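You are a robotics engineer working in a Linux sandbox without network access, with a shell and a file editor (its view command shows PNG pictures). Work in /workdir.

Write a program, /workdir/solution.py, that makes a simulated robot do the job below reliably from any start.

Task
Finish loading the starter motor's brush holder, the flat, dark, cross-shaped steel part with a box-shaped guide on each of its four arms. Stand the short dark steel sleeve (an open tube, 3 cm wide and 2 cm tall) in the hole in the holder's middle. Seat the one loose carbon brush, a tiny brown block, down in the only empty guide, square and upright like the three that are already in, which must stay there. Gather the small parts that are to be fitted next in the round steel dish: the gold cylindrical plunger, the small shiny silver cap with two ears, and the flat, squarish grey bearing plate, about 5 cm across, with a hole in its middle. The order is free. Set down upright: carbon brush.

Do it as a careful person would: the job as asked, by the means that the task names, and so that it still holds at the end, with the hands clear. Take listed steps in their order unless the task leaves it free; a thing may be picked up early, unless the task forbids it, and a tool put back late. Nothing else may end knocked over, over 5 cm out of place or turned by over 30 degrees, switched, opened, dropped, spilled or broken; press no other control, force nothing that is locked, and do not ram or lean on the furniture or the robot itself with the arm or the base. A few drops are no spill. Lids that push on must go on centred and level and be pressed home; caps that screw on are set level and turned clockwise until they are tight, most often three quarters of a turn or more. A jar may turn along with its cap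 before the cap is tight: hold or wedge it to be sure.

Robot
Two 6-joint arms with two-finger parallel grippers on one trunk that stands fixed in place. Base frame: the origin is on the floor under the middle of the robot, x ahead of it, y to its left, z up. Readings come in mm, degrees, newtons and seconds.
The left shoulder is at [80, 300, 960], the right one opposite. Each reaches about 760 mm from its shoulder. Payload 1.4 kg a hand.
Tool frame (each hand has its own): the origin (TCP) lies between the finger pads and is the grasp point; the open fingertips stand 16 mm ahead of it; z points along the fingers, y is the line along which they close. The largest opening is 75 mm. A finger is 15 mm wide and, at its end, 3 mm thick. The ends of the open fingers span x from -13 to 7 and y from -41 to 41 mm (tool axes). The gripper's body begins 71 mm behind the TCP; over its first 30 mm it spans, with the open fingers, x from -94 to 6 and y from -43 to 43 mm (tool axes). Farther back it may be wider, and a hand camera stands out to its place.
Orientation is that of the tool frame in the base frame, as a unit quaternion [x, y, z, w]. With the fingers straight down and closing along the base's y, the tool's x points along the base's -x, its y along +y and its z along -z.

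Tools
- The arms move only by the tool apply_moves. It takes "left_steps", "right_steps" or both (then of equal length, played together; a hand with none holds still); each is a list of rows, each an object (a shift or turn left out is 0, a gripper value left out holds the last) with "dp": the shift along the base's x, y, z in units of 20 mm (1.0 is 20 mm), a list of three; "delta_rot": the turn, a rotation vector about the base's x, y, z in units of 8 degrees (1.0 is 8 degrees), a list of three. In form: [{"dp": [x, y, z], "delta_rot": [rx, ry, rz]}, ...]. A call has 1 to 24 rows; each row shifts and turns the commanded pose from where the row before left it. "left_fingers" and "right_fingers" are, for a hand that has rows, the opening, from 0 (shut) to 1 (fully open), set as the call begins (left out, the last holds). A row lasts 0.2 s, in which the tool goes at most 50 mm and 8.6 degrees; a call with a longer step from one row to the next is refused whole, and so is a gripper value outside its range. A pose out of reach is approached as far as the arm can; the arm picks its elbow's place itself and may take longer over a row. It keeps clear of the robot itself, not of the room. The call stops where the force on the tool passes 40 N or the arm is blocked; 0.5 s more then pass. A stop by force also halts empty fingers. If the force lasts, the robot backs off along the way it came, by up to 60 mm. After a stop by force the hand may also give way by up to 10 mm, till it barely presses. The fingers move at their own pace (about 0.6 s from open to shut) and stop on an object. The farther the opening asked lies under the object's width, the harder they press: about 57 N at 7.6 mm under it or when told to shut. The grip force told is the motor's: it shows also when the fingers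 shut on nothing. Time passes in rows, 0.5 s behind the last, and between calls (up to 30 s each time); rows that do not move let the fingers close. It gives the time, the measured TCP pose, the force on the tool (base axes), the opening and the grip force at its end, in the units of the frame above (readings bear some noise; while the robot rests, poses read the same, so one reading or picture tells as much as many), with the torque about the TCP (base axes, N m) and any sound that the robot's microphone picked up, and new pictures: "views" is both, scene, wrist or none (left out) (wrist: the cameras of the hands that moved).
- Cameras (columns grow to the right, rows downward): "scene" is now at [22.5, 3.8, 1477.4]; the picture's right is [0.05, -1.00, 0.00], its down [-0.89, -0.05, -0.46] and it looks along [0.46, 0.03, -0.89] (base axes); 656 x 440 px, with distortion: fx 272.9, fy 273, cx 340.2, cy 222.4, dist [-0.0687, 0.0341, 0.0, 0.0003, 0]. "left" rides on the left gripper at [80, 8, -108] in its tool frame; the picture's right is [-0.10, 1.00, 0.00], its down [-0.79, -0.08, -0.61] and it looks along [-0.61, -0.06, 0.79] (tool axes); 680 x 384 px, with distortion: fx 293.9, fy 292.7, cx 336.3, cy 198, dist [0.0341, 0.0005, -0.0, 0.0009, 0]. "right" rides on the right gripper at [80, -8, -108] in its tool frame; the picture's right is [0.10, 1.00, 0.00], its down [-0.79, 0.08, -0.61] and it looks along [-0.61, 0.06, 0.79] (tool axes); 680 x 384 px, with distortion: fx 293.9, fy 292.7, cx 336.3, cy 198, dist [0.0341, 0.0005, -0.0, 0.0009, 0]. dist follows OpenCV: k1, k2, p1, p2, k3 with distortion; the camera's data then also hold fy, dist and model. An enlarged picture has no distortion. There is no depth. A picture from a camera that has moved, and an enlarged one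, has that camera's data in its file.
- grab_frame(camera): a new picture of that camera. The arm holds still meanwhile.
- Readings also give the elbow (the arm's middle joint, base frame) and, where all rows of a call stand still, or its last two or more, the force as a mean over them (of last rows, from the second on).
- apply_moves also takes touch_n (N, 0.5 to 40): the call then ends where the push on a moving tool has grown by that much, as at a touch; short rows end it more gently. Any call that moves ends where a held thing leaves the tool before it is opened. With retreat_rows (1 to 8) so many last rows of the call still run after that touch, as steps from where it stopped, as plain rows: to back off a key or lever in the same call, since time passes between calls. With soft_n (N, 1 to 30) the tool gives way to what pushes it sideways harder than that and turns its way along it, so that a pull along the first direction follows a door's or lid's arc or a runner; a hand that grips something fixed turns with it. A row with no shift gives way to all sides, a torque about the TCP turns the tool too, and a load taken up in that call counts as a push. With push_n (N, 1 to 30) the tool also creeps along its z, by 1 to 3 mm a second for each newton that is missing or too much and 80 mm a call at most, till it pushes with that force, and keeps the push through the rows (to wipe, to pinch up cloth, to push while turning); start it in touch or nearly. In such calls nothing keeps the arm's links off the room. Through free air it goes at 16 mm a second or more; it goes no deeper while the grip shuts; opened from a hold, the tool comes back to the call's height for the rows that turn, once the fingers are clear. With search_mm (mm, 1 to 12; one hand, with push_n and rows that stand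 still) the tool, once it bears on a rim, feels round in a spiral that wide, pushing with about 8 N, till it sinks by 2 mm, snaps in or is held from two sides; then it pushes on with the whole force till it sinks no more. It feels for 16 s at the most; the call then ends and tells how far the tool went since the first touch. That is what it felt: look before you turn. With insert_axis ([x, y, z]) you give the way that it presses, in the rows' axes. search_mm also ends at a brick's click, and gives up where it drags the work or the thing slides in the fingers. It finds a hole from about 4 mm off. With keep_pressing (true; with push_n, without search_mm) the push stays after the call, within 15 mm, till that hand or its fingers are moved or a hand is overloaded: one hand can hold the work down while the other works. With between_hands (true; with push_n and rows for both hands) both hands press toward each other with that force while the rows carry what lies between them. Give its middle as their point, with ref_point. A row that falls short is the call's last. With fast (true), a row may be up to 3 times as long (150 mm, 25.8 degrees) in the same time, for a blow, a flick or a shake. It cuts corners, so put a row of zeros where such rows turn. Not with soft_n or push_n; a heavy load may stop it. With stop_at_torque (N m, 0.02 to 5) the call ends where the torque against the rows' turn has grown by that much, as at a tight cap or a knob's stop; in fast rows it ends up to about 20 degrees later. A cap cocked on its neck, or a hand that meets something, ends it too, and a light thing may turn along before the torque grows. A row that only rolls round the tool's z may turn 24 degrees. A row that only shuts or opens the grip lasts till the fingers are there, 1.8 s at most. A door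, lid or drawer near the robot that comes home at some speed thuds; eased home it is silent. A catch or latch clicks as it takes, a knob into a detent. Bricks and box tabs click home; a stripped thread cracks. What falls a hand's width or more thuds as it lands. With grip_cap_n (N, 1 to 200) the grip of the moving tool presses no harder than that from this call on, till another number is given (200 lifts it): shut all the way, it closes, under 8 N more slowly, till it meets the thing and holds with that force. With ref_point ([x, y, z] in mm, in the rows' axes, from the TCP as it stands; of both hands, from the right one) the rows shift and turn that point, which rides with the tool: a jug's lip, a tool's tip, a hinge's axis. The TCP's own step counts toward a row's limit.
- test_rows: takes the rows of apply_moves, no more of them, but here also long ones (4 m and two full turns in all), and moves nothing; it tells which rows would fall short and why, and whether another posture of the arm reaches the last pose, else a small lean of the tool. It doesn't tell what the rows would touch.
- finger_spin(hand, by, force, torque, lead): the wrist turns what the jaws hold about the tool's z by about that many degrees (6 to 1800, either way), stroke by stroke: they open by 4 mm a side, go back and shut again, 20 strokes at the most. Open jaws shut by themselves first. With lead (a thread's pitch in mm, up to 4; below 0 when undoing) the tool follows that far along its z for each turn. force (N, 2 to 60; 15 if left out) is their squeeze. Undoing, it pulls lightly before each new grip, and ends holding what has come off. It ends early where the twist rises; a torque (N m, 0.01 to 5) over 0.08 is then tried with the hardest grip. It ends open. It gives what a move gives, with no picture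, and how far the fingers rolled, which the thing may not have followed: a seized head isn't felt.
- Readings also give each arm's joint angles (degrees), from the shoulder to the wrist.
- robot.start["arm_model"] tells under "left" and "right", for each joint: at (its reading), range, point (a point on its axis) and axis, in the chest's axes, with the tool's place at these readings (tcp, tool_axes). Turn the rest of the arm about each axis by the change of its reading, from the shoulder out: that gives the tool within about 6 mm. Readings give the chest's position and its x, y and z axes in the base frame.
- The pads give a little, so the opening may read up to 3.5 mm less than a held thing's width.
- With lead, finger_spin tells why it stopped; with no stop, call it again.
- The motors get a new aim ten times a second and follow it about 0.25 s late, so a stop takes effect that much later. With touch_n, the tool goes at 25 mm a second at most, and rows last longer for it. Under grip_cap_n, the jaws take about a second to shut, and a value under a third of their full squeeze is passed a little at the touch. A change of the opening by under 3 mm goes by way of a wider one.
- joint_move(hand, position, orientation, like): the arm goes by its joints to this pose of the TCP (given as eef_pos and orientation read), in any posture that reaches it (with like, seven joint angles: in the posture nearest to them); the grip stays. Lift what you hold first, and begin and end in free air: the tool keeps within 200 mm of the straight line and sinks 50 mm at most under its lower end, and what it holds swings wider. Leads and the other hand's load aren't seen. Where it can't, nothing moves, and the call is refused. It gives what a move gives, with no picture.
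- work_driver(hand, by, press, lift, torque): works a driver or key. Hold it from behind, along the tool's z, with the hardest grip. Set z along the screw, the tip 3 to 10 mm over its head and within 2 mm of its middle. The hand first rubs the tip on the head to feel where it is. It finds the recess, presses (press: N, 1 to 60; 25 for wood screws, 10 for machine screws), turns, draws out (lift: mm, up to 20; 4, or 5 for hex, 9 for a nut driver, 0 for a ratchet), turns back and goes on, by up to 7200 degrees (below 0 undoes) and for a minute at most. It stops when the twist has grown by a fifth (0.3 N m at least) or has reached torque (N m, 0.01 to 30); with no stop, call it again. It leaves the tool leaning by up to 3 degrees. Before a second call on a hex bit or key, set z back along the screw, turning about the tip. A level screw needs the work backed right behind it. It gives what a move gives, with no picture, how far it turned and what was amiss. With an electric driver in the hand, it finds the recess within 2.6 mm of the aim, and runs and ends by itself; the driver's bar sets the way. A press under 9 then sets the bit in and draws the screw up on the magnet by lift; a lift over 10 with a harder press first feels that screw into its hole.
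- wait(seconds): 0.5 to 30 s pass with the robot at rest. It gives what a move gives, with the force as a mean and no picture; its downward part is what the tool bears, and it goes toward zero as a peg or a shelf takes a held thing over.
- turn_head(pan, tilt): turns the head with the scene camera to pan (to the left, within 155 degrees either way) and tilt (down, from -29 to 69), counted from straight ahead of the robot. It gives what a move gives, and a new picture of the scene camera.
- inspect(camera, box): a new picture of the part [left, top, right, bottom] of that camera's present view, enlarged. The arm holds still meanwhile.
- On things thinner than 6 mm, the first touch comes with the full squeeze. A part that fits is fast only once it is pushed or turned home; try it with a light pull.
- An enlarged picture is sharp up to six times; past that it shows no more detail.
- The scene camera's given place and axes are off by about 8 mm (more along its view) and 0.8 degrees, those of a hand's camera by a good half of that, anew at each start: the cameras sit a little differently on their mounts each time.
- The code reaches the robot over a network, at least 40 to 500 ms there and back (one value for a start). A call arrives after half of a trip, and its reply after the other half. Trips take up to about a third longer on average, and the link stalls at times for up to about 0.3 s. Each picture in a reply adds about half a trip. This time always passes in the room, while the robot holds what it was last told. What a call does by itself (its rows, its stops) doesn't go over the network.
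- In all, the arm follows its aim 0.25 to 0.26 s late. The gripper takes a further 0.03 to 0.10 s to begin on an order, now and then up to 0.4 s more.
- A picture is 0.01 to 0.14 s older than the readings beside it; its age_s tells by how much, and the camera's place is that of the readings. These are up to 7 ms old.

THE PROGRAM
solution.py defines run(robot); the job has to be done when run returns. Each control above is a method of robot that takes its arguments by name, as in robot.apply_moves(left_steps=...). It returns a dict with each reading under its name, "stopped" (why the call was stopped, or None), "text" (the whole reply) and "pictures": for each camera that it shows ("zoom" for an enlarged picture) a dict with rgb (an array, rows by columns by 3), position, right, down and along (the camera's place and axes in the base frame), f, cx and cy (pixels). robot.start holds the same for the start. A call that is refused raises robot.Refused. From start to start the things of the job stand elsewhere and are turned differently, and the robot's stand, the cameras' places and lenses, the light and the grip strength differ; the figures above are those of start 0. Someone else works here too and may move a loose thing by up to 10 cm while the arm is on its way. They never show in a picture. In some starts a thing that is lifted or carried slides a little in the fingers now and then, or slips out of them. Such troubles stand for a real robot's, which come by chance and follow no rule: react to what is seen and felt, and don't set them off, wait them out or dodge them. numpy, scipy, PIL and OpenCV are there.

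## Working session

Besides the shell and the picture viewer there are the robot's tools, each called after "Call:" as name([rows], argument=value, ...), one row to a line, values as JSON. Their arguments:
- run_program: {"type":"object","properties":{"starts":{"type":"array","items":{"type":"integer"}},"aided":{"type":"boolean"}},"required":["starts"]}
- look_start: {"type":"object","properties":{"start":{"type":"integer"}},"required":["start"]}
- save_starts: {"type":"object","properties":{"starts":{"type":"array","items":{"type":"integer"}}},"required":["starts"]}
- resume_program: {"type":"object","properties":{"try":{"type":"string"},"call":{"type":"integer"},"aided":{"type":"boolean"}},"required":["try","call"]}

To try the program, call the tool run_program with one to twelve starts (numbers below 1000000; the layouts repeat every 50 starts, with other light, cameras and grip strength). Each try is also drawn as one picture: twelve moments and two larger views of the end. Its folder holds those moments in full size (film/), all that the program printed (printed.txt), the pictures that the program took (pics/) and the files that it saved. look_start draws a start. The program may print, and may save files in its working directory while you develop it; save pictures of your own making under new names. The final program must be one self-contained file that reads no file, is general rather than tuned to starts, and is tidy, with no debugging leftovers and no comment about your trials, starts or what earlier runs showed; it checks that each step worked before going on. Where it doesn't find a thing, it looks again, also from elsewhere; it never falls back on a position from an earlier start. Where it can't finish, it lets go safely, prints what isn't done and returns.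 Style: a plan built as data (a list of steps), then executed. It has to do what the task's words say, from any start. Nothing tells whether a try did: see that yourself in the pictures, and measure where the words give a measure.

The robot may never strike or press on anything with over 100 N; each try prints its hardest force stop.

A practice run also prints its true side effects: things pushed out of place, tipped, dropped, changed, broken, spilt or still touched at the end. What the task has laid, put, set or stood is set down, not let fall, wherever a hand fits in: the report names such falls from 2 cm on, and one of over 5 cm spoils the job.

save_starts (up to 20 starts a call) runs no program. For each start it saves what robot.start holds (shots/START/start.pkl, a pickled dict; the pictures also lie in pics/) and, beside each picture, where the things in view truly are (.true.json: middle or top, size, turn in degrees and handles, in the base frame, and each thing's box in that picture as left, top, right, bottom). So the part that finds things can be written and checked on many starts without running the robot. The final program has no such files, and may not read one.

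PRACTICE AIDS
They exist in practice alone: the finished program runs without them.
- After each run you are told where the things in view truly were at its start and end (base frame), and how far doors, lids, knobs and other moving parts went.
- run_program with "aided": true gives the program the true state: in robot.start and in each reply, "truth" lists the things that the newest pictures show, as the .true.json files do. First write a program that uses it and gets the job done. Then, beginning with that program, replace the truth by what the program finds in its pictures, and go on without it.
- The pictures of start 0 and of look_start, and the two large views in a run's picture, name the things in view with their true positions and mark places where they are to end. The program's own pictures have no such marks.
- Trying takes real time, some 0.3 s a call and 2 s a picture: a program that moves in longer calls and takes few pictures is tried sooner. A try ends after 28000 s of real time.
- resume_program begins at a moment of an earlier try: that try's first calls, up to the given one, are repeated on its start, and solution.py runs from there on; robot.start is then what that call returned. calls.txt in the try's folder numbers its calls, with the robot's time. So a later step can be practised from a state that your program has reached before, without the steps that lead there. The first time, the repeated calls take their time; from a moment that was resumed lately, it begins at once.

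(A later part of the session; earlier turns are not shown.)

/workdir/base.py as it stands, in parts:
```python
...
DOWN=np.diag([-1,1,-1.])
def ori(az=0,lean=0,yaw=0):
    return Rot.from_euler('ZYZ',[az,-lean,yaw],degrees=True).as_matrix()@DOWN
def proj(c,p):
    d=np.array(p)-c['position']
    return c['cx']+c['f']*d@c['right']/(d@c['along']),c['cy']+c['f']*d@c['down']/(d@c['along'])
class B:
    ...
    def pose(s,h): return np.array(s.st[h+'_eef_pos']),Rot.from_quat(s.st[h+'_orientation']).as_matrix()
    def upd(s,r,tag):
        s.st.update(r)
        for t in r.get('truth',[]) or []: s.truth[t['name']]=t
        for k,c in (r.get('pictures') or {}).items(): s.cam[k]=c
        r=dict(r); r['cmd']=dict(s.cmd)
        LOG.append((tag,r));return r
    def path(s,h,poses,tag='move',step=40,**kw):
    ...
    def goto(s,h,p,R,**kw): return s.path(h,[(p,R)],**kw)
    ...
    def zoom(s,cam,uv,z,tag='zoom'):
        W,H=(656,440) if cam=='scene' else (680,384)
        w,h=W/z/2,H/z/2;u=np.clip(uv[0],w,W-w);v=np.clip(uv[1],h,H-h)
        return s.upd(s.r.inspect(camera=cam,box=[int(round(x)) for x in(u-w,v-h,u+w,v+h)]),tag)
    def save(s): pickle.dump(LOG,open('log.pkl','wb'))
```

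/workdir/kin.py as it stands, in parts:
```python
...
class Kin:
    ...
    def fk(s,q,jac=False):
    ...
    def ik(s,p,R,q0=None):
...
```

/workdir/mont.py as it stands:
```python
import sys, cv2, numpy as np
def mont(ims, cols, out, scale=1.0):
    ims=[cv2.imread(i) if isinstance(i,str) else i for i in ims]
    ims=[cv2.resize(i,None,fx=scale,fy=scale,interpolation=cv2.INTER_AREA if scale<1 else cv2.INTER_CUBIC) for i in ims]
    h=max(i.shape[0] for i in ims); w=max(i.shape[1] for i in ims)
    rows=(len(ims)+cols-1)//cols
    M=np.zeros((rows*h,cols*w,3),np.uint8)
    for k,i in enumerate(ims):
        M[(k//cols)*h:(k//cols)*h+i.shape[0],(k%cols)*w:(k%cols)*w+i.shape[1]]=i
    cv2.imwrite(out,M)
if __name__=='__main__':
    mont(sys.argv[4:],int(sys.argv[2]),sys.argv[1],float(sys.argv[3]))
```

```bash
cd /workdir; d=$(ls -d runs/* | tail -1); echo $d; cat $d/printed.txt
```

```text
runs/004_start0
arrive [-4.1 -3.6  1.1] [0.05 0.66 0.36] [23.5, 34.0, 0.0, 89.6, 38.5, 97.5, 21.9] [-6.6, -3.8, -0.5]
still [-4.1 -3.6  1.2] [0.05 0.66 0.36] [23.5, 34.0, 0.0, 89.6, 38.5, 97.5, 21.9] [-4.2, -2.6, -0.6]
still [-4.  -3.5  1.2] [0.05 0.66 0.36] [23.5, 34.0, 0.0, 89.6, 38.5, 97.5, 21.9] [-4.1, -3.2, 0.3]
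still [-4.  -3.5  1.2] [0.05 0.66 0.36] [23.5, 34.0, 0.0, 89.6, 38.5, 97.5, 21.9] [-3.8, -2.4, -0.1]
wait [-3.8 -3.3  1.3] [0.05 0.66 0.36] [23.5, 34.0, 0.0, 89.5, 38.5, 97.5, 21.9] [-3.1, -2.8, -0.6]
0 [1.5 0.  0. ] [-2.2 -2.9  1.5] [0.05 0.55 0.36]
0 [3. 0. 0.] [-0.2 -2.2  1.6] [0.05 0.3  0.36]
0 [4.5 0.  0. ] [ 3.3 -0.9  1.9] [ 0.3  -0.04  0.29]
0 [6. 0. 0.] [ 4.8 -0.1  2.4] [ 0.3  -0.04  0.29]
0 [7.5 0.  0. ] [6.2 0.8 2.3] [ 0.3  -0.04  0.29]
0 [9. 0. 0.] [8.1 0.5 3.3] [ 0.32 -0.17  0.17]
0 [10.5  0.   0. ] [9.9 1.1 2.8] [ 0.41 -0.28  0.31]
0 [12.  0.  0.] [11.   1.1  2.9] [ 0.41 -0.28  0.31]
0 [10.5  0.   0. ] [11.  1.  3.] [ 0.41 -0.28  0.31]
0 [9. 0. 0.] [10.4  2.   2.8] [ 0.41 -0.28  0.31]
0 [7.5 0.  0. ] [9.2 1.  1.4] [ 0.3  -0.04  0.29]
0 [6. 0. 0.] [ 6.1  0.4 -0.9] [0.05 0.42 0.36]
0 [4.5 0.  0. ] [ 4.4 -0.2 -2.5] [0.05 0.66 0.36]
0 [3. 0. 0.] [ 1.9 -1.4 -4.5] [-0.17  1.    0.32]
0 [1.5 0.  0. ] [-0.4 -1.3 -5.6] [-0.17  1.11  0.32]
0 [0. 0. 0.] [-1.5 -1.4 -5.4] [-0.17  1.11  0.32]
0 [-1.5  0.   0. ] [-1.7 -1.4 -5.3] [-0.17  1.11  0.32]
0 [-3.  0.  0.] [-3.5 -1.7 -5.3] [-0.19  1.11  0.43]
0 [-4.5  0.   0. ] [-4.9 -1.7 -5. ] [-0.19  1.11  0.43]
0 [-6.  0.  0.] [-7.5 -0.8 -5.2] [-0.19  1.11  0.43]
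0 [-4.5  0.   0. ] [-7.3 -1.2 -5.2] [-0.19  1.11  0.43]
0 [-3.  0.  0.] [-7.2 -1.1 -5.1] [-0.19  1.11  0.43]
0 [-1.5  0.   0. ] [-4.  -0.1 -2.2] [0.03 0.66 0.47]
0 [0. 0. 0.] [-3.6 -0.6 -2.1] [0.05 0.66 0.36]
1 [0.  1.5 0. ] [-1.9  1.2 -0.5] [0.17 0.3  0.38]
1 [0. 3. 0.] [-0.5  2.2  0.8] [ 0.28 -0.04  0.4 ]
1 [0.  4.5 0. ] [-1.1  2.9  0.9] [ 0.28 -0.04  0.4 ]
1 [0. 6. 0.] [-0.1  4.9  2.3] [ 0.41 -0.15  0.31]
1 [0.  7.5 0. ] [0.  6.3 1.6] [ 0.41 -0.15  0.31]
1 [0. 9. 0.] [0.1 8.  2.3] [ 0.52 -0.28  0.33]
1 [ 0.  10.5  0. ] [0.4 9.4 1.7] [ 0.52 -0.28  0.33]
1 [ 0. 12.  0.] [-0.5 11.   1.8] [ 0.41 -0.15  0.31]
1 [ 0.  10.5  0. ] [-0.2 10.5  1.8] [ 0.52 -0.15  0.33]
1 [0. 9. 0.] [-0.3  9.8  2. ] [ 0.43 -0.15  0.19]
1 [0.  7.5 0. ] [0.1 9.1 1.9] [ 0.43 -0.15  0.19]
1 [0. 6. 0.] [0.2 8.6 2. ] [ 0.43 -0.15  0.19]
1 [0.  4.5 0. ] [0.5 7.5 1.7] [ 0.32 -0.04  0.17]
1 [0. 3. 0.] [0.8 5.6 1.4] [ 0.21 -0.04  0.15]
1 [0.  1.5 0. ] [0.4 3.7 0.8] [0.09 0.19 0.13]
1 [0. 0. 0.] [-1.   2.2 -1.2] [-0.15  0.55  0.21]
1 [ 0.  -1.5  0. ] [-1.2  0.3 -1.8] [-0.13  0.55  0.09]
1 [ 0. -3.  0.] [-1.5 -1.6 -3.1] [-0.25  0.66  0.07]
1 [ 0.  -4.5  0. ] [-1.7 -3.9 -4.3] [-0.38  0.77  0.17]
1 [ 0. -6.  0.] [-1.2 -5.1 -4.2] [-0.49  0.77  0.15]
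1 [ 0.  -4.5  0. ] [-1.5 -5.  -4.7] [-0.49  0.77  0.15]
1 [ 0. -3.  0.] [-2.  -3.6 -4.7] [-0.53  0.77  0.37]
1 [ 0.  -1.5  0. ] [-2.2 -3.2 -4.8] [-0.53  0.77  0.37]
1 [0. 0. 0.] [-2.1 -2.9 -4.5] [-0.53  0.77  0.37]
2 [0.  0.  1.5] [-2.3 -2.7 -4.2] [-0.4   0.77  0.28]
2 [0. 0. 3.] [-0.8 -1.5 -2.1] [-0.29  0.66  0.3 ]
2 [0.  0.  4.5] [-1.3 -2.2 -2.3] [-0.4   0.66  0.28]
2 [0. 0. 6.] [-1.3 -2.1 -1.1] [-0.51  0.77  0.26]
2 [0.  0.  7.5] [-1.6 -2.2 -0.7] [-0.53  0.89  0.37]
2 [0. 0. 9.] [-2.3 -2.3 -0.3] [-0.62  1.11  0.24]
2 [ 0.   0.  10.5] [-2.5 -2.5  1.3] [-0.53  1.    0.37]
2 [ 0.  0. 12.] [-1.7 -2.3  3.2] [-0.53  1.    0.37]
2 [ 0.   0.  10.5] [-1.7 -2.2  3. ] [-0.53  1.    0.37]
2 [0. 0. 9.] [-1.6 -2.2  3. ] [-0.53  1.    0.37]
2 [0.  0.  7.5] [-1.6 -2.   3. ] [-0.53  0.89  0.37]
2 [0. 0. 6.] [-0.8 -2.   3.1] [-0.4   0.66  0.28]
2 [0.  0.  4.5] [-0.4 -1.8  3.1] [-0.29  0.55  0.3 ]
2 [0. 0. 3.] [-0.7 -1.7  1.8] [-0.29  0.55  0.3 ]
2 [0.  0.  1.5] [-0.8 -1.8  0.8] [-0.29  0.55  0.3 ]
2 [0. 0. 0.] [ 0.  -1.6  0.3] [-0.15  0.3   0.21]
2 [ 0.   0.  -1.5] [-0.8 -1.4 -1.3] [-0.17  0.3   0.32]
2 [ 0.  0. -3.] [-0.6 -1.5 -1.3] [-0.15  0.3   0.21]
2 [ 0.   0.  -4.5] [ 0.5 -0.8 -1.6] [-0.04 -0.04  0.23]
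2 [ 0.  0. -6.] [ 0.7 -0.6 -1.8] [-0.06 -0.15  0.34]
2 [ 0.   0.  -4.5] [ 0.7 -0.5 -1.8] [-0.06 -0.15  0.34]
2 [ 0.  0. -3.] [ 0.7 -0.5 -1.8] [-0.06 -0.15  0.34]
2 [ 0.   0.  -1.5] [ 0.6 -0.5 -1.8] [-0.06 -0.04  0.34]
2 [0. 0. 0.] [-0.3 -1.5 -1.9] [-0.15  0.19  0.21]
back [-4.9 -4.5 -9.7] [-0.62  1.36  0.24] [23.5, 35.4, 0.0, 89.8, 37.8, 97.7, 22.0] [-0.9, -1.0, -2.8]
back [ 0.2  0.1 -5.5] [-0.27  0.55  0.19] [23.8, 35.7, 0.0, 88.5, 37.9, 97.9, 22.3] [6.5, 4.3, -0.4]
back [-1.8 -3.   3.4] [-0.29  0.08  0.3 ] [23.6, 34.0, 0.0, 89.2, 38.6, 98.0, 22.0] [-7.6, -3.9, -0.6]
back [-1.4 -2.8  2.6] [-0.15  0.08  0.21] [23.6, 34.2, 0.0, 89.1, 38.4, 98.0, 22.1] [-6.8, -3.5, 0.9]
back [-0.3 -2.2 -8. ] [-0.6   1.24  0.13] [23.6, 36.2, 0.0, 88.1, 38.6, 97.9, 22.1] [3.1, 1.7, 0.7]
back [-3.   0.7 -6.8] [-0.51  1.36  0.26] [24.0, 35.9, 0.0, 88.3, 38.7, 97.8, 22.5] [5.5, 3.5, -1.2]
```

```bash
cd /workdir; cat > t3.py <<'E'
from kin import *
L=pickle.load(open('runs/004_start0/log.pkl','rb'))
k=Kin(L[0][1]['arm_model']['right']);h='right'
np.set_printoptions(precision=2,suppress=True,linewidth=200,floatmode='fixed',sign=' ')
pq=None
for tag,r in L[3:60]:
    q0=np.array(r[h+'_joint angles'])[J]
    q,_=k.ik(np.array(r[h+'_eef_pos']),Rot.from_quat(r[h+'_orientation']).as_matrix(),q0)
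    qc,_=k.ik(*r['cmd'][h],q0)
    if pq is None: pq=q;pc=qc
    print(qc-pc,q-pq,' lag',qc-q)
    pq=q;pc=qc
print(k.fk(q,True)[2])
E
python3 t3.py
```

```text
[ 0.00  0.00  0.00  0.00  0.00  0.00] [ 0.00  0.00  0.00  0.00  0.00  0.00]  lag [ 0.36  0.72 -0.81 -0.41  0.52  0.59]
[ 0.00  0.00  0.00  0.00  0.00  0.00] [-0.00 -0.01 -0.01  0.02  0.00  0.00]  lag [ 0.36  0.72 -0.80 -0.43  0.52  0.59]
[ 0.00  0.00  0.00  0.00  0.00  0.00] [ 0.01  0.03 -0.05  0.02  0.00  0.01]  lag [ 0.35  0.70 -0.75 -0.45  0.52  0.58]
[ 0.00  0.00  0.00  0.00  0.00  0.00] [ 0.00  0.00  0.00  0.00  0.00  0.00]  lag [ 0.35  0.70 -0.75 -0.45  0.52  0.58]
[ 0.00 -0.00  0.00 -0.00  0.00 -0.00] [ 0.01  0.05 -0.10  0.06  0.00  0.01]  lag [ 0.34  0.65 -0.65 -0.50  0.51  0.57]
[-0.08  0.29 -0.47  0.17 -0.03 -0.08] [-0.02  0.24 -0.42  0.07  0.04 -0.03]  lag [ 0.27  0.70 -0.70 -0.41  0.45  0.52]
[-0.08  0.29 -0.47  0.17 -0.03 -0.08] [ 0.02  0.25 -0.39 -0.08  0.10 -0.01]  lag [ 0.18  0.74 -0.78 -0.15  0.33  0.46]
[-0.08  0.29 -0.48  0.18 -0.03 -0.08] [-0.06  0.43 -0.71 -0.12 -0.08  0.04]  lag [ 0.16  0.60 -0.55  0.15  0.39  0.34]
[-0.08  0.29 -0.48  0.18 -0.02 -0.08] [ 0.02  0.33 -0.65  0.33  0.01  0.02]  lag [ 0.06  0.57 -0.38 -0.01  0.36  0.25]
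[-0.08  0.29 -0.48  0.18 -0.02 -0.07] [ 0.04  0.36 -0.57  0.21  0.01  0.03]  lag [-0.05  0.50 -0.29 -0.04  0.32  0.14]
[-0.08  0.29 -0.49  0.18 -0.02 -0.07] [-0.12  0.17 -0.50  0.19  0.03 -0.02]  lag [-0.01  0.62 -0.28 -0.05  0.27  0.08]
[-0.08  0.30 -0.49  0.18 -0.02 -0.07] [-0.04  0.32 -0.38 -0.10 -0.09 -0.15]  lag [-0.05  0.60 -0.39  0.23  0.34  0.16]
[-0.08  0.30 -0.49  0.19 -0.02 -0.07] [-0.06  0.21 -0.37  0.15 -0.02 -0.05]  lag [-0.07  0.69 -0.52  0.27  0.33  0.14]
[ 0.08 -0.30  0.49 -0.19  0.02  0.07] [-0.01 -0.02  0.00  0.01 -0.00 -0.01]  lag [ 0.02  0.41 -0.03  0.07  0.36  0.22]
[ 0.08 -0.30  0.49 -0.18  0.02  0.07] [ 0.15 -0.02  0.07 -0.04  0.05  0.14]  lag [-0.05  0.13  0.39 -0.08  0.33  0.16]
[ 0.08 -0.29  0.49 -0.18  0.02  0.07] [-0.05  0.01  0.28 -0.02 -0.00 -0.04]  lag [ 0.08 -0.17  0.60 -0.24  0.36  0.27]
[ 0.08 -0.29  0.48 -0.18  0.02  0.07] [ 0.10 -0.06  0.57  0.00  0.05  0.01]  lag [ 0.05 -0.41  0.52 -0.42  0.33  0.33]
[ 0.08 -0.29  0.48 -0.18  0.02  0.08] [-0.02 -0.07  0.47 -0.17 -0.10  0.01]  lag [ 0.15 -0.63  0.53 -0.43  0.46  0.39]
[ 0.08 -0.29  0.48 -0.18  0.03  0.08] [ 0.02 -0.09  0.58 -0.08  0.09  0.03]  lag [ 0.22 -0.82  0.42 -0.52  0.39  0.44]
[ 0.08 -0.29  0.47 -0.17  0.03  0.08] [ 0.12 -0.26  0.68 -0.30 -0.01  0.12]  lag [ 0.18 -0.85  0.21 -0.40  0.43  0.39]
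[ 0.08 -0.29  0.47 -0.17  0.03  0.08] [ 0.05 -0.24  0.34 -0.10  0.01  0.04]  lag [ 0.21 -0.90  0.34 -0.47  0.44  0.42]
[ 0.08 -0.29  0.47 -0.17  0.03  0.08] [ 0.01 -0.05  0.05 -0.00  0.00  0.01]  lag [ 0.28 -1.15  0.76 -0.64  0.46  0.49]
[ 0.08 -0.29  0.46 -0.17  0.03  0.08] [ 0.06 -0.37  0.61 -0.24  0.00 -0.05]  lag [ 0.30 -1.06  0.61 -0.57  0.49  0.62]
[ 0.08 -0.28  0.46 -0.17  0.03  0.08] [ 0.08 -0.29  0.40 -0.10  0.02  0.07]  lag [ 0.31 -1.06  0.67 -0.63  0.49  0.63]
[ 0.08 -0.28  0.46 -0.16  0.03  0.08] [ 0.25 -0.40  0.70 -0.27  0.07  0.24]  lag [ 0.14 -0.94  0.43 -0.52  0.44  0.46]
[-0.08  0.28 -0.46  0.16 -0.03 -0.08] [-0.06  0.00 -0.00 -0.01 -0.02 -0.06]  lag [ 0.12 -0.66 -0.02 -0.35  0.43  0.44]
[-0.08  0.28 -0.46  0.17 -0.03 -0.08] [ 0.01  0.02 -0.06  0.04  0.00  0.01]  lag [ 0.03 -0.40 -0.43 -0.23  0.40  0.36]
[-0.08  0.29 -0.46  0.17 -0.03 -0.08] [-0.06  0.04 -0.70  0.14 -0.05 -0.09]  lag [ 0.01 -0.15 -0.19 -0.20  0.43  0.37]
[-0.08  0.29 -0.47  0.17 -0.03 -0.08] [-0.09  0.02 -0.06  0.03 -0.01  0.03]  lag [ 0.02  0.11 -0.60 -0.06  0.42  0.26]
[ 0.18  0.13 -0.22  0.11  0.06  0.17] [ 0.14  0.05 -0.41  0.00  0.08  0.11]  lag [ 0.06  0.20 -0.41  0.05  0.40  0.33]
[ 0.18  0.14 -0.22  0.11  0.06  0.17] [ 0.06 -0.04 -0.19 -0.12  0.04  0.03]  lag [ 0.18  0.38 -0.44  0.28  0.41  0.48]
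[ 0.18  0.14 -0.23  0.11  0.06  0.17] [ 0.12 -0.06  0.07  0.00  0.04  0.11]  lag [ 0.24  0.57 -0.74  0.39  0.43  0.54]
[ 0.18  0.14 -0.23  0.11  0.06  0.17] [ 0.16  0.14 -0.54  0.28  0.01  0.27]  lag [ 0.26  0.57 -0.43  0.22  0.48  0.44]
[ 0.18  0.14 -0.23  0.12  0.06  0.17] [ 0.16  0.20 -0.16 -0.02  0.05  0.16]  lag [ 0.28  0.51 -0.50  0.36  0.48  0.46]
[ 0.18  0.14 -0.23  0.12  0.06  0.17] [ 0.18 -0.02 -0.11 -0.01  0.01  0.17]  lag [ 0.28  0.67 -0.62  0.49  0.53  0.46]
[ 0.18  0.14 -0.23  0.12  0.06  0.17] [ 0.15  0.23 -0.24  0.02  0.05  0.14]  lag [ 0.31  0.58 -0.62  0.58  0.54  0.49]
[ 0.18  0.14 -0.24  0.12  0.06  0.17] [ 0.26  0.11 -0.24  0.33  0.13  0.25]  lag [ 0.22  0.61 -0.61  0.37  0.46  0.41]
[-0.18 -0.14  0.24 -0.12 -0.06 -0.17] [-0.12 -0.03  0.06 -0.09 -0.14 -0.10]  lag [ 0.16  0.50 -0.43  0.34  0.55  0.34]
[-0.18 -0.14  0.23 -0.12 -0.06 -0.17] [-0.04 -0.06  0.04  0.06  0.11  0.06]  lag [ 0.02  0.41 -0.24  0.16  0.38  0.10]
[-0.18 -0.14  0.23 -0.12 -0.06 -0.17] [-0.11  0.02 -0.01 -0.03 -0.03 -0.10]  lag [-0.05  0.26 -0.00  0.07  0.36  0.03]
[-0.18 -0.14  0.23 -0.12 -0.06 -0.17] [-0.07 -0.03  0.03 -0.01 -0.02 -0.06]  lag [-0.16  0.15  0.19 -0.04  0.32 -0.08]
[-0.18 -0.14  0.23 -0.11 -0.06 -0.17] [-0.13  0.11 -0.12  0.15  0.02 -0.12]  lag [-0.22 -0.09  0.54 -0.31  0.25 -0.13]
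[-0.18 -0.14  0.23 -0.11 -0.06 -0.17] [-0.20 -0.05  0.16 -0.09  0.04 -0.21]  lag [-0.20 -0.18  0.61 -0.33  0.15 -0.10]
[-0.18 -0.14  0.22 -0.11 -0.06 -0.17] [-0.20  0.01  0.09  0.13 -0.05 -0.18]  lag [-0.18 -0.32  0.75 -0.57  0.14 -0.09]
[-0.18 -0.13  0.22 -0.11 -0.06 -0.17] [-0.08  0.10  0.25  0.05  0.03 -0.17]  lag [-0.28 -0.56  0.72 -0.73  0.06 -0.10]
[-0.18 -0.13  0.22 -0.11 -0.06 -0.17] [-0.22 -0.16  0.42 -0.27 -0.05 -0.10]  lag [-0.24 -0.53  0.52 -0.57  0.05 -0.17]
[-0.18 -0.13  0.22 -0.11 -0.06 -0.18] [-0.19  0.00  0.29 -0.17  0.00 -0.18]  lag [-0.23 -0.66  0.44 -0.51 -0.01 -0.17]
[-0.18 -0.13  0.22 -0.11 -0.06 -0.18] [-0.24 -0.02  0.31 -0.18 -0.03 -0.35]  lag [-0.17 -0.77  0.35 -0.44 -0.04  0.00]
[-0.18 -0.13  0.21 -0.11 -0.06 -0.18] [-0.13  0.02 -0.06  0.07  0.07 -0.14]  lag [-0.23 -0.93  0.63 -0.61 -0.16 -0.03]
[ 0.18  0.13 -0.21  0.11  0.06  0.18] [ 0.03 -0.01  0.14 -0.12  0.01  0.03]  lag [-0.07 -0.79  0.28 -0.38 -0.11  0.12]
[ 0.18  0.13 -0.22  0.11  0.06  0.18] [ 0.21  0.03 -0.05  0.03  0.03 -0.03]  lag [-0.09 -0.68  0.11 -0.31 -0.08  0.32]
[ 0.18  0.13 -0.22  0.11  0.06  0.18] [ 0.06  0.00  0.02 -0.01  0.02  0.06]  lag [ 0.03 -0.56 -0.12 -0.18 -0.04  0.44]
[ 0.18  0.13 -0.22  0.11  0.06  0.17] [ 0.03  0.02 -0.11  0.09  0.01  0.03]  lag [ 0.18 -0.45 -0.23 -0.16  0.00  0.59]
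[ 0.00 -0.11 -0.18  0.29  0.00 -0.00] [-0.01 -0.08  0.07 -0.02 -0.09  0.12]  lag [ 0.19 -0.48 -0.48  0.15  0.10  0.47]
[ 0.00 -0.11 -0.18  0.29  0.00  0.00] [ 0.04  0.10 -0.66  0.41 -0.05  0.04]  lag [ 0.15 -0.69  0.00  0.03  0.14  0.43]
[ 0.00 -0.11 -0.18  0.29 -0.00 -0.00] [-0.02 -0.10  0.21 -0.07  0.10 -0.03]  lag [ 0.17 -0.70 -0.39  0.39  0.04  0.46]
[ 0.00 -0.11 -0.18  0.29 -0.00 -0.00] [ 0.04  0.04 -0.38  0.49  0.07  0.04]  lag [ 0.13 -0.85 -0.19  0.19 -0.03  0.42]
[[-3.00 -1.78 -5.23 -3.87  1.14 -0.00]
 [ 7.13 -0.78 -2.29 -1.70 -2.68  0.77]
 [ 0.00 -7.39 -4.74 -0.59  0.11 -0.01]
 [ 0.00 -0.40 -0.40 -0.40 -0.87  0.33]
 [ 0.00  0.92  0.92  0.92 -0.38 -0.01]
 [ 1.00  0.00  0.00  0.00 -0.30 -0.94]]
```

```bash
cd /workdir
cat > e2.py <<'E'
def run(robot):
    b=B(robot);h='right';k=Kin(robot.start['arm_model'][h])
    b.goto('left',[250,480,1000],DOWN)
    P=np.array([520,-126,850.]);R=ori(0,25)
    b.goto(h,[380,-200,950],R);b.goto(h,P,R)
    def qnow():
        q0=np.array(b.st[h+'_joint angles'])[J]
        return k.ik(*b.pose(h),q0)[0]
    def jgo(q,tag): return b.goto(h,*k.fk(q),tag=tag)
    W=np.array([.3,.8,.65,.55,.5,.55])
    for j in range(5):
        q=qnow();jgo(q,'centre')
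        q[j]+=W[j]*.4
        for i in range(22):
            q[j]+=W[j]*.08;jgo(q,f'j{j}')
        q=qnow();jgo(q,'centre')
        q[j]-=W[j]*.4
        for i in range(22):
            q[j]-=W[j]*.08;jgo(q,f'j{j}')
    b.save()
E
cat base.py kin.py e2.py > solution.py
cat > t3.py <<'E'
from kin import *
import glob
L=pickle.load(open(sorted(glob.glob('runs/*'))[-1]+'/log.pkl','rb'))
k=Kin(L[0][1]['arm_model']['right']);h='right'
np.set_printoptions(precision=2,suppress=True,linewidth=200,floatmode='fixed',sign=' ')
o=''
for tag,r in L[4:]:
    p=np.array(r[h+'_eef_pos'])
    q0=np.array(r[h+'_joint angles'])[J]
    if tag=='centre': print(o);o='';pp=p;p0=p;pc=r['cmd'][h][0];continue
    j=int(tag[1]);c=k.fk(q0,True)[2][:3,j];n=np.linalg.norm(c);c/=n
    if not o:o=f'{tag} {n:.1f}mm/deg cmd0 {(r["cmd"][h][0]-pc)@c:.1f}: '
    d=p-pp;o+=f'{d@c:.1f}'+(f'({np.linalg.norm(d-c*(d@c)):.1f})' if np.linalg.norm(d-c*(d@c))>.25 else '')+' ';pp=p
print(o)
E
```

```text
(no output)
```

Call:
run_program(starts=[2])

```text
start 2: the program ran to its end; ended at 258 s after 233 calls; force stops 0; side effects: none; picture: runs/005_start2/film.png
truly, at the start (base frame, mm): keeper sleeve middle [399.0, 19.0, 809.0], turned 72.0 degrees; bore of the brush holder top [520.0, -50.0, 800.0], turned -90.0 degrees; worn carbon brush middle [389.0, -127.0, 807.0], turned 125.0 degrees; right brush guide top [520.0, -76.0, 803.0], turned -90.0 degrees; solenoid plunger middle [398.0, 290.0, 809.0], turned -149.0 degrees; dish top [570.0, 150.0, 814.0], turned -90.0 degrees; shaft cap middle [559.0, 27.0, 807.0], turned -137.0 degrees; bearing plate middle [452.0, 400.0, 804.0], turned 44.0 degrees; steel parts dish middle [570.0, 150.0, 821.0], turned -90.0 degrees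; carbon brush middle [495.0, -50.0, 810.0], turned -90.0 degrees; brush holder middle [520.0, -50.0, 806.0], turned -90.0 degrees; carbon brush middle [546.0, -50.0, 810.0], turned -90.0 degrees; carbon brush middle [520.0, -24.0, 810.0], turned -90.0 degrees; spring coil middle [720.0, -243.0, 809.0], slid to 0.0 (shut 0.0, open 5.0); scrap of emery cloth middle [712.0, -115.0, 806.0], its own corners [[696.0, -72.0, 805.0], [692.0, -157.0, 807.0], [729.0, -158.0, 806.0], [732.0, -74.0, 807.0]], 94% lying open
truly, at the end (base frame, mm): keeper sleeve middle [399.0, 19.0, 809.0], turned 72.0 degrees; bore of the brush holder top [520.0, -50.0, 800.0], turned -90.0 degrees; worn carbon brush middle [389.0, -127.0, 807.0], turned 125.0 degrees; right brush guide top [520.0, -76.0, 803.0], turned -90.0 degrees; solenoid plunger middle [398.0, 290.0, 809.0], turned -149.0 degrees; dish top [570.0, 150.0, 814.0], turned -90.0 degrees; shaft cap middle [559.0, 27.0, 807.0], turned -137.0 degrees; bearing plate middle [452.0, 400.0, 804.0], turned 44.0 degrees; steel parts dish middle [570.0, 150.0, 821.0], turned -90.0 degrees; carbon brush middle [495.0, -50.0, 810.0], turned -90.0 degrees; brush holder middle [520.0, -50.0, 806.0], turned -90.0 degrees; carbon brush middle [546.0, -50.0, 810.0], turned -90.0 degrees; carbon brush middle [520.0, -24.0, 810.0], turned -90.0 degrees; scrap of emery cloth middle [712.0, -115.0, 806.0], its own corners [[696.0, -72.0, 805.0], [692.0, -157.0, 807.0], [729.0, -158.0, 806.0], [732.0, -74.0, 807.0]], 94% lying open; brush spring middle [745.0, -140.0, 809.0], turned 20.0 degrees; starter armature middle [791.0, -10.0, 834.0], turned -131.0 degrees
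truly, parts that move: spring coil slides from 0 (shut) to 5 (open) mm: 0 at the start, 0 to 0 on the way, 0 at the end
```

```bash
cd /workdir; python3 t3.py
```

```text
j0 8.5mm/deg cmd0 1.2: 0.2 0.4 0.1 0.0 0.0 0.0 0.1 0.0 0.8 0.0 -0.1 0.5 0.0 0.1 0.0 0.4 0.0 0.4 0.0 0.5 0.1 0.4 
j0 8.5mm/deg cmd0 -1.2: -0.3 -0.1 0.0 -0.2 0.1(0.5) -0.5 0.0 0.0 0.0 -0.7 0.0 -0.2 0.0 0.0 -0.2 -0.5 0.0 -0.0 -0.1 -0.1 -0.0 -0.1 
j1 8.4mm/deg cmd0 3.2: 0.4(0.4) -0.0 -0.0 0.1 -0.1(0.4) 0.1(0.3) -0.1 0.1 2.7(0.9) -0.0 0.1 0.0 0.0 0.3 0.1(0.3) 4.0(0.3) 0.0 -0.0 0.9 0.0 0.1 -0.1 
j1 8.4mm/deg cmd0 -3.2: -0.3(0.7) 0.1 0.0 -0.2(0.4) 0.0 -0.1 0.0(0.3) -0.1 -0.6(0.8) -0.3(0.8) -0.0(0.4) -0.1 -0.1 -0.1 -0.3(0.5) -1.0 0.0(0.3) -0.2 0.0 -0.1 -2.3 -0.2 
j2 7.5mm/deg cmd0 2.3: 1.6(0.4) -0.2 0.0 0.2 0.3(0.4) 0.1 2.4(0.3) 0.1 0.0 1.7(0.8) -0.1 0.3 0.0 2.2(1.1) 0.1(0.6) 0.0 0.1 1.6(0.7) -0.0(0.7) 0.0 0.4(0.3) 0.1 
j2 7.5mm/deg cmd0 -2.4: 0.0(0.3) -0.1 -0.3(0.4) 0.0 -1.2(0.4) -0.2 -0.2 -1.2 -0.1 -0.2(0.3) -0.1 -1.0(0.3) -0.1 -1.6 -0.1 -0.1 -0.1(0.6) -0.1(0.6) -1.6(0.9) -0.0(0.6) 0.0 -0.5(0.3) 
j3 4.3mm/deg cmd0 1.1: 0.1 0.3(0.5) 0.0 2.0 0.0 0.0 -0.0 0.0 0.0 0.0 0.1 0.0 0.0 0.6(0.5) 0.0 0.0 2.3(0.5) 0.0(0.5) -0.1 0.0 0.0 -0.1 
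j3 4.3mm/deg cmd0 -1.1: -0.9(1.1) 1.2(0.9) 0.0 0.0 0.0 -0.1 -0.0 0.0 -0.3 -0.1 -0.1 -0.2(0.7) -0.1(0.6) -0.0 -0.1 -0.0 -2.6(0.3) 0.1(0.5) 0.0(0.3) -0.0 -0.1 -0.0 
j4 2.9mm/deg cmd0 0.7: -0.0 0.4 -0.0 0.1 -0.1 0.3(0.4) 0.0 0.0 0.0 0.0 0.0 0.0 0.0 0.0 0.0 0.0 0.8 0.0 0.0 0.0 0.0 0.0 
j4 2.9mm/deg cmd0 -0.7: -0.8(0.4) -0.0 -0.0 0.1 0.0 -0.0 -0.3 -0.0 0.0 -0.2 0.0 0.0 0.1 -0.2 0.0 0.0 0.0 -0.1 -0.0 0.0 0.0 0.0 
```

```bash
cd /workdir
cat > e3.py <<'E'
def run(robot):
    b=B(robot);h='right';k=Kin(robot.start['arm_model'][h])
    b.goto('left',[250,480,1000],DOWN)
    b.goto('right',[250,-480,1000],DOWN)
    b.upd(robot.turn_head(pan=0,tilt=55),'head')
    def camc(h):
        r=b.upd(robot.grab_frame(camera=h),'frame');return r['pictures'][h]
    def view(h,name,az,lean,yaw,up,z,back=0):
        p=np.array(b.truth[name]['centre']);R=ori(az,lean,yaw)
        b.goto(h,p+[0,0,up]-R[:,0]*back,R)
        c=camc(h);b.zoom(h,proj(c,p),z,tag=f'{name}')
    # fingers
    b.goto(h,[330,-150,1150],ori(0,60,0))
    b.goto(h,[330,-150,1150],ori(0,60,-90))
    c=camc('scene');b.zoom('scene',proj(c,b.pose(h)[0]),5,'fs')
    b.goto(h,[330,-150,1150],ori(0,60,0),fingers=.16)
    c=camc('scene');b.zoom('scene',proj(c,b.pose(h)[0]),5,'fs')
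    b.goto(h,[400,-200,930],ori(0,20,0))
    for w in (0,.16,.4,1):
        b.path(h,[b.cmd[h]]*4,fingers=w);c=camc(h);p,R=b.pose(h)
        if w<1:b.zoom(h,proj(c,p+R[:,2]*8),4,'fw')
        else:
            for s in(-1,1):b.zoom(h,proj(c,p+R[:,2]*8+s*40*R[:,1]),4,'fw')
    n='brush holder'
    view(h,n,0,10,0,70,2.5,10);view(h,n,0,25,0,40,2.5);view(h,n,20,25,40,50,2.5);view(h,n,20,25,-50,50,2.5);view(h,n,20,40,0,50,2.5);view(h,n,20,5,-90,50,2.5)
    b.goto(h,[420,-200,900],ori(0,15,0))
    n='worn carbon brush'
    view(h,n,0,0,0,45,6);view(h,n,0,25,0,35,6);view(h,n,0,25,70,35,6);view(h,n,0,25,-70,35,6)
    b.goto(h,[420,-200,900],ori(0,15,0))
    n='keeper sleeve'
    view(h,n,30,20,0,50,4.5)
    b.goto(h,[420,-100,900],ori(0,15,0))
    n='shaft cap'
    view(h,n,20,30,0,50,4.5);view(h,n,20,35,70,50,4.5);view(h,n,20,35,-60,50,4.5)
    b.goto(h,[420,-100,900],ori(0,15,0))
    b.goto('right',[250,-480,1000],DOWN);h='left'
    b.goto(h,[380,300,920],ori(0,15,0))
    n='bearing plate'
    view(h,n,0,0,0,60,3.5);view(h,n,0,35,0,45,3.5);view(h,n,0,30,80,45,3.5);view(h,n,0,30,-80,45,3.5)
    b.goto(h,[400,200,920],ori(0,15,0))
    n='solenoid plunger'
    view(h,n,-30,20,0,60,3);view(h,n,-30,30,80,60,3)
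    b.goto(h,[400,200,920],ori(0,15,0))
    view(h,'steel parts dish',-20,30,0,100,1.5)
    b.save()
E
cat base.py kin.py e3.py > solution.py
```

```text
(no output)
```

Call:
run_program(starts=[0,7], aided=true)

```text
start 0: the program ran to its end; ended at 100 s after 95 calls; force stops 0; side effects: none; picture: runs/006_start0/film.png
truly, at the start (base frame, mm): keeper sleeve middle [357.0, -18.0, 809.0], turned -175.0 degrees; bore of the brush holder top [470.0, -100.0, 800.0], turned -90.0 degrees; worn carbon brush middle [328.0, -305.0, 807.0], turned -34.0 degrees; right brush guide top [470.0, -126.0, 803.0], turned -90.0 degrees; solenoid plunger middle [488.0, 50.0, 809.0], turned 4.0 degrees; dish top [486.0, 165.0, 814.0], turned 175.0 degrees; shaft cap middle [565.0, -88.0, 807.0], turned 87.0 degrees; bearing plate middle [345.0, 327.0, 804.0], turned -167.0 degrees; steel parts dish middle [486.0, 165.0, 821.0], turned 175.0 degrees; carbon brush middle [445.0, -100.0, 810.0], turned -90.0 degrees; carbon brush middle [470.0, -74.0, 810.0], turned -90.0 degrees; brush holder middle [470.0, -100.0, 806.0], turned -90.0 degrees; carbon brush middle [496.0, -100.0, 810.0], turned -90.0 degrees
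truly, at the end (base frame, mm): keeper sleeve middle [357.0, -18.0, 809.0], turned -175.0 degrees; bore of the brush holder top [470.0, -100.0, 800.0], turned -90.0 degrees; worn carbon brush middle [328.0, -305.0, 807.0], turned -34.0 degrees; right brush guide top [470.0, -126.0, 803.0], turned -90.0 degrees; solenoid plunger middle [488.0, 50.0, 809.0], turned 4.0 degrees; dish top [486.0, 165.0, 814.0], turned 175.0 degrees; shaft cap middle [565.0, -88.0, 807.0], turned 87.0 degrees; bearing plate middle [345.0, 327.0, 804.0], turned -167.0 degrees; steel parts dish middle [486.0, 165.0, 821.0], turned 175.0 degrees; carbon brush middle [470.0, -74.0, 810.0], turned -90.0 degrees; taped carton middle [705.0, 63.0, 818.0], turned -89.0 degrees; carbon brush middle [496.0, -100.0, 810.0], turned -90.0 degrees; brush holder middle [470.0, -100.0, 806.0], turned -90.0 degrees; carbon brush middle [445.0, -100.0, 810.0], turned -90.0 degrees; spotted rag middle [754.0, 190.0, 807.0], its own corners [[652.0, 300.0, 801.0], [653.0, 93.0, 801.0], [852.0, 102.0, 801.0], [861.0, 278.0, 801.0]], 74% lying open; shift fork middle [767.0, -39.0, 868.0], turned to -0.0 degrees (shut 0.0, open 22.0)
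truly, parts that move: spring coil slides from 0 (shut) to 5 (open) mm: 0 at the start, 0 to 0 on the way, 0 at the end; centre plate turns from 0 (shut) to 360 (open) degrees: 0 at the start, 0 to 0 on the way, 0 at the end; tester switch turns from -18 (shut) to 18 (open) degrees: -17.9 at the start, -17.9 to -17.9 on the way, -17.9 at the end; shift fork turns from 0 (shut) to 22 (open) degrees: -0 at the start, -0 to -0 on the way, -0 at the end; drive pinion slides from 0 (shut) to 15 (open) mm: -0 at the start, -0 to -0 on the way, -0 at the end

start 7: the program ran to its end; ended at 94 s after 95 calls; force stops 0; side effects: none; picture: runs/006_start7/film.png
truly, at the start (base frame, mm): keeper sleeve middle [408.0, 6.0, 809.0], turned -147.0 degrees; bore of the brush holder top [520.0, -100.0, 800.0], turned -90.0 degrees; worn carbon brush middle [464.0, -185.0, 807.0], turned 163.0 degrees; right brush guide top [520.0, -126.0, 803.0], turned -90.0 degrees; solenoid plunger middle [444.0, 142.0, 809.0], turned 81.0 degrees; dish top [570.0, 100.0, 814.0], turned -90.0 degrees; shaft cap middle [608.0, -92.0, 807.0], turned 77.0 degrees; bearing plate middle [447.0, 255.0, 804.0], turned 32.0 degrees; steel parts dish middle [570.0, 100.0, 821.0], turned -90.0 degrees; carbon brush middle [495.0, -100.0, 810.0], turned -90.0 degrees; brush holder middle [520.0, -100.0, 806.0], turned -90.0 degrees; carbon brush middle [546.0, -100.0, 810.0], turned -90.0 degrees; carbon brush middle [520.0, -74.0, 810.0], turned -90.0 degrees; scrap of emery cloth middle [712.0, -165.0, 806.0], its own corners [[696.0, -122.0, 805.0], [692.0, -207.0, 807.0], [729.0, -208.0, 806.0], [732.0, -124.0, 807.0]], 94% lying open; starter armature middle [791.0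, -60.0, 834.0], turned -131.0 degrees
truly, at the end (base frame, mm): keeper sleeve middle [408.0, 6.0, 809.0], turned -147.0 degrees; bore of the brush holder top [520.0, -100.0, 800.0], turned -90.0 degrees; worn carbon brush middle [464.0, -185.0, 807.0], turned 163.0 degrees; right brush guide top [520.0, -126.0, 803.0], turned -90.0 degrees; solenoid plunger middle [444.0, 142.0, 809.0], turned 81.0 degrees; dish top [570.0, 100.0, 814.0], turned -90.0 degrees; shaft cap middle [608.0, -92.0, 807.0], turned 77.0 degrees; bearing plate middle [447.0, 255.0, 804.0], turned 32.0 degrees; steel parts dish middle [570.0, 100.0, 821.0], turned -90.0 degrees; taped carton middle [755.0, 63.0, 818.0], turned -89.0 degrees; carbon brush middle [520.0, -74.0, 810.0], turned -90.0 degrees; carbon brush middle [546.0, -100.0, 810.0], turned -90.0 degrees; brush holder middle [520.0, -100.0, 806.0], turned -90.0 degrees; carbon brush middle [495.0, -100.0, 810.0], turned -90.0 degrees; spotted rag middle [804.0, 190.0, 807.0], its own corners [[702.0, 300.0, 801.0], [703.0, 93.0, 801.0], [902.0, 102.0, 801.0], [911.0, 278.0, 801.0]], 74% lying open; starter armature middle [791.0, -60.0, 834.0], turned -131.0 degrees
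truly, parts that move: spring coil slides from 0 (shut) to 5 (open) mm: 0 at the start, 0 to 0 on the way, 0 at the end; centre plate turns from 0 (shut) to 360 (open) degrees: 0 at the start, 0 to 0 on the way, 0 at the end; tester switch turns from -18 (shut) to 18 (open) degrees: -17.9 at the start, -17.9 to -17.9 on the way, -17.9 at the end
```

```bash
cd /workdir; f=($(ls runs/006_start0/pics/*zoom.png)); echo ${#f[@]}; python3 mont.py v/m1.png 3 1 ${f[@]:0:13}; python3 mont.py v/m2.png 3 1 ${f[@]:13:15}
```

```text
28
```

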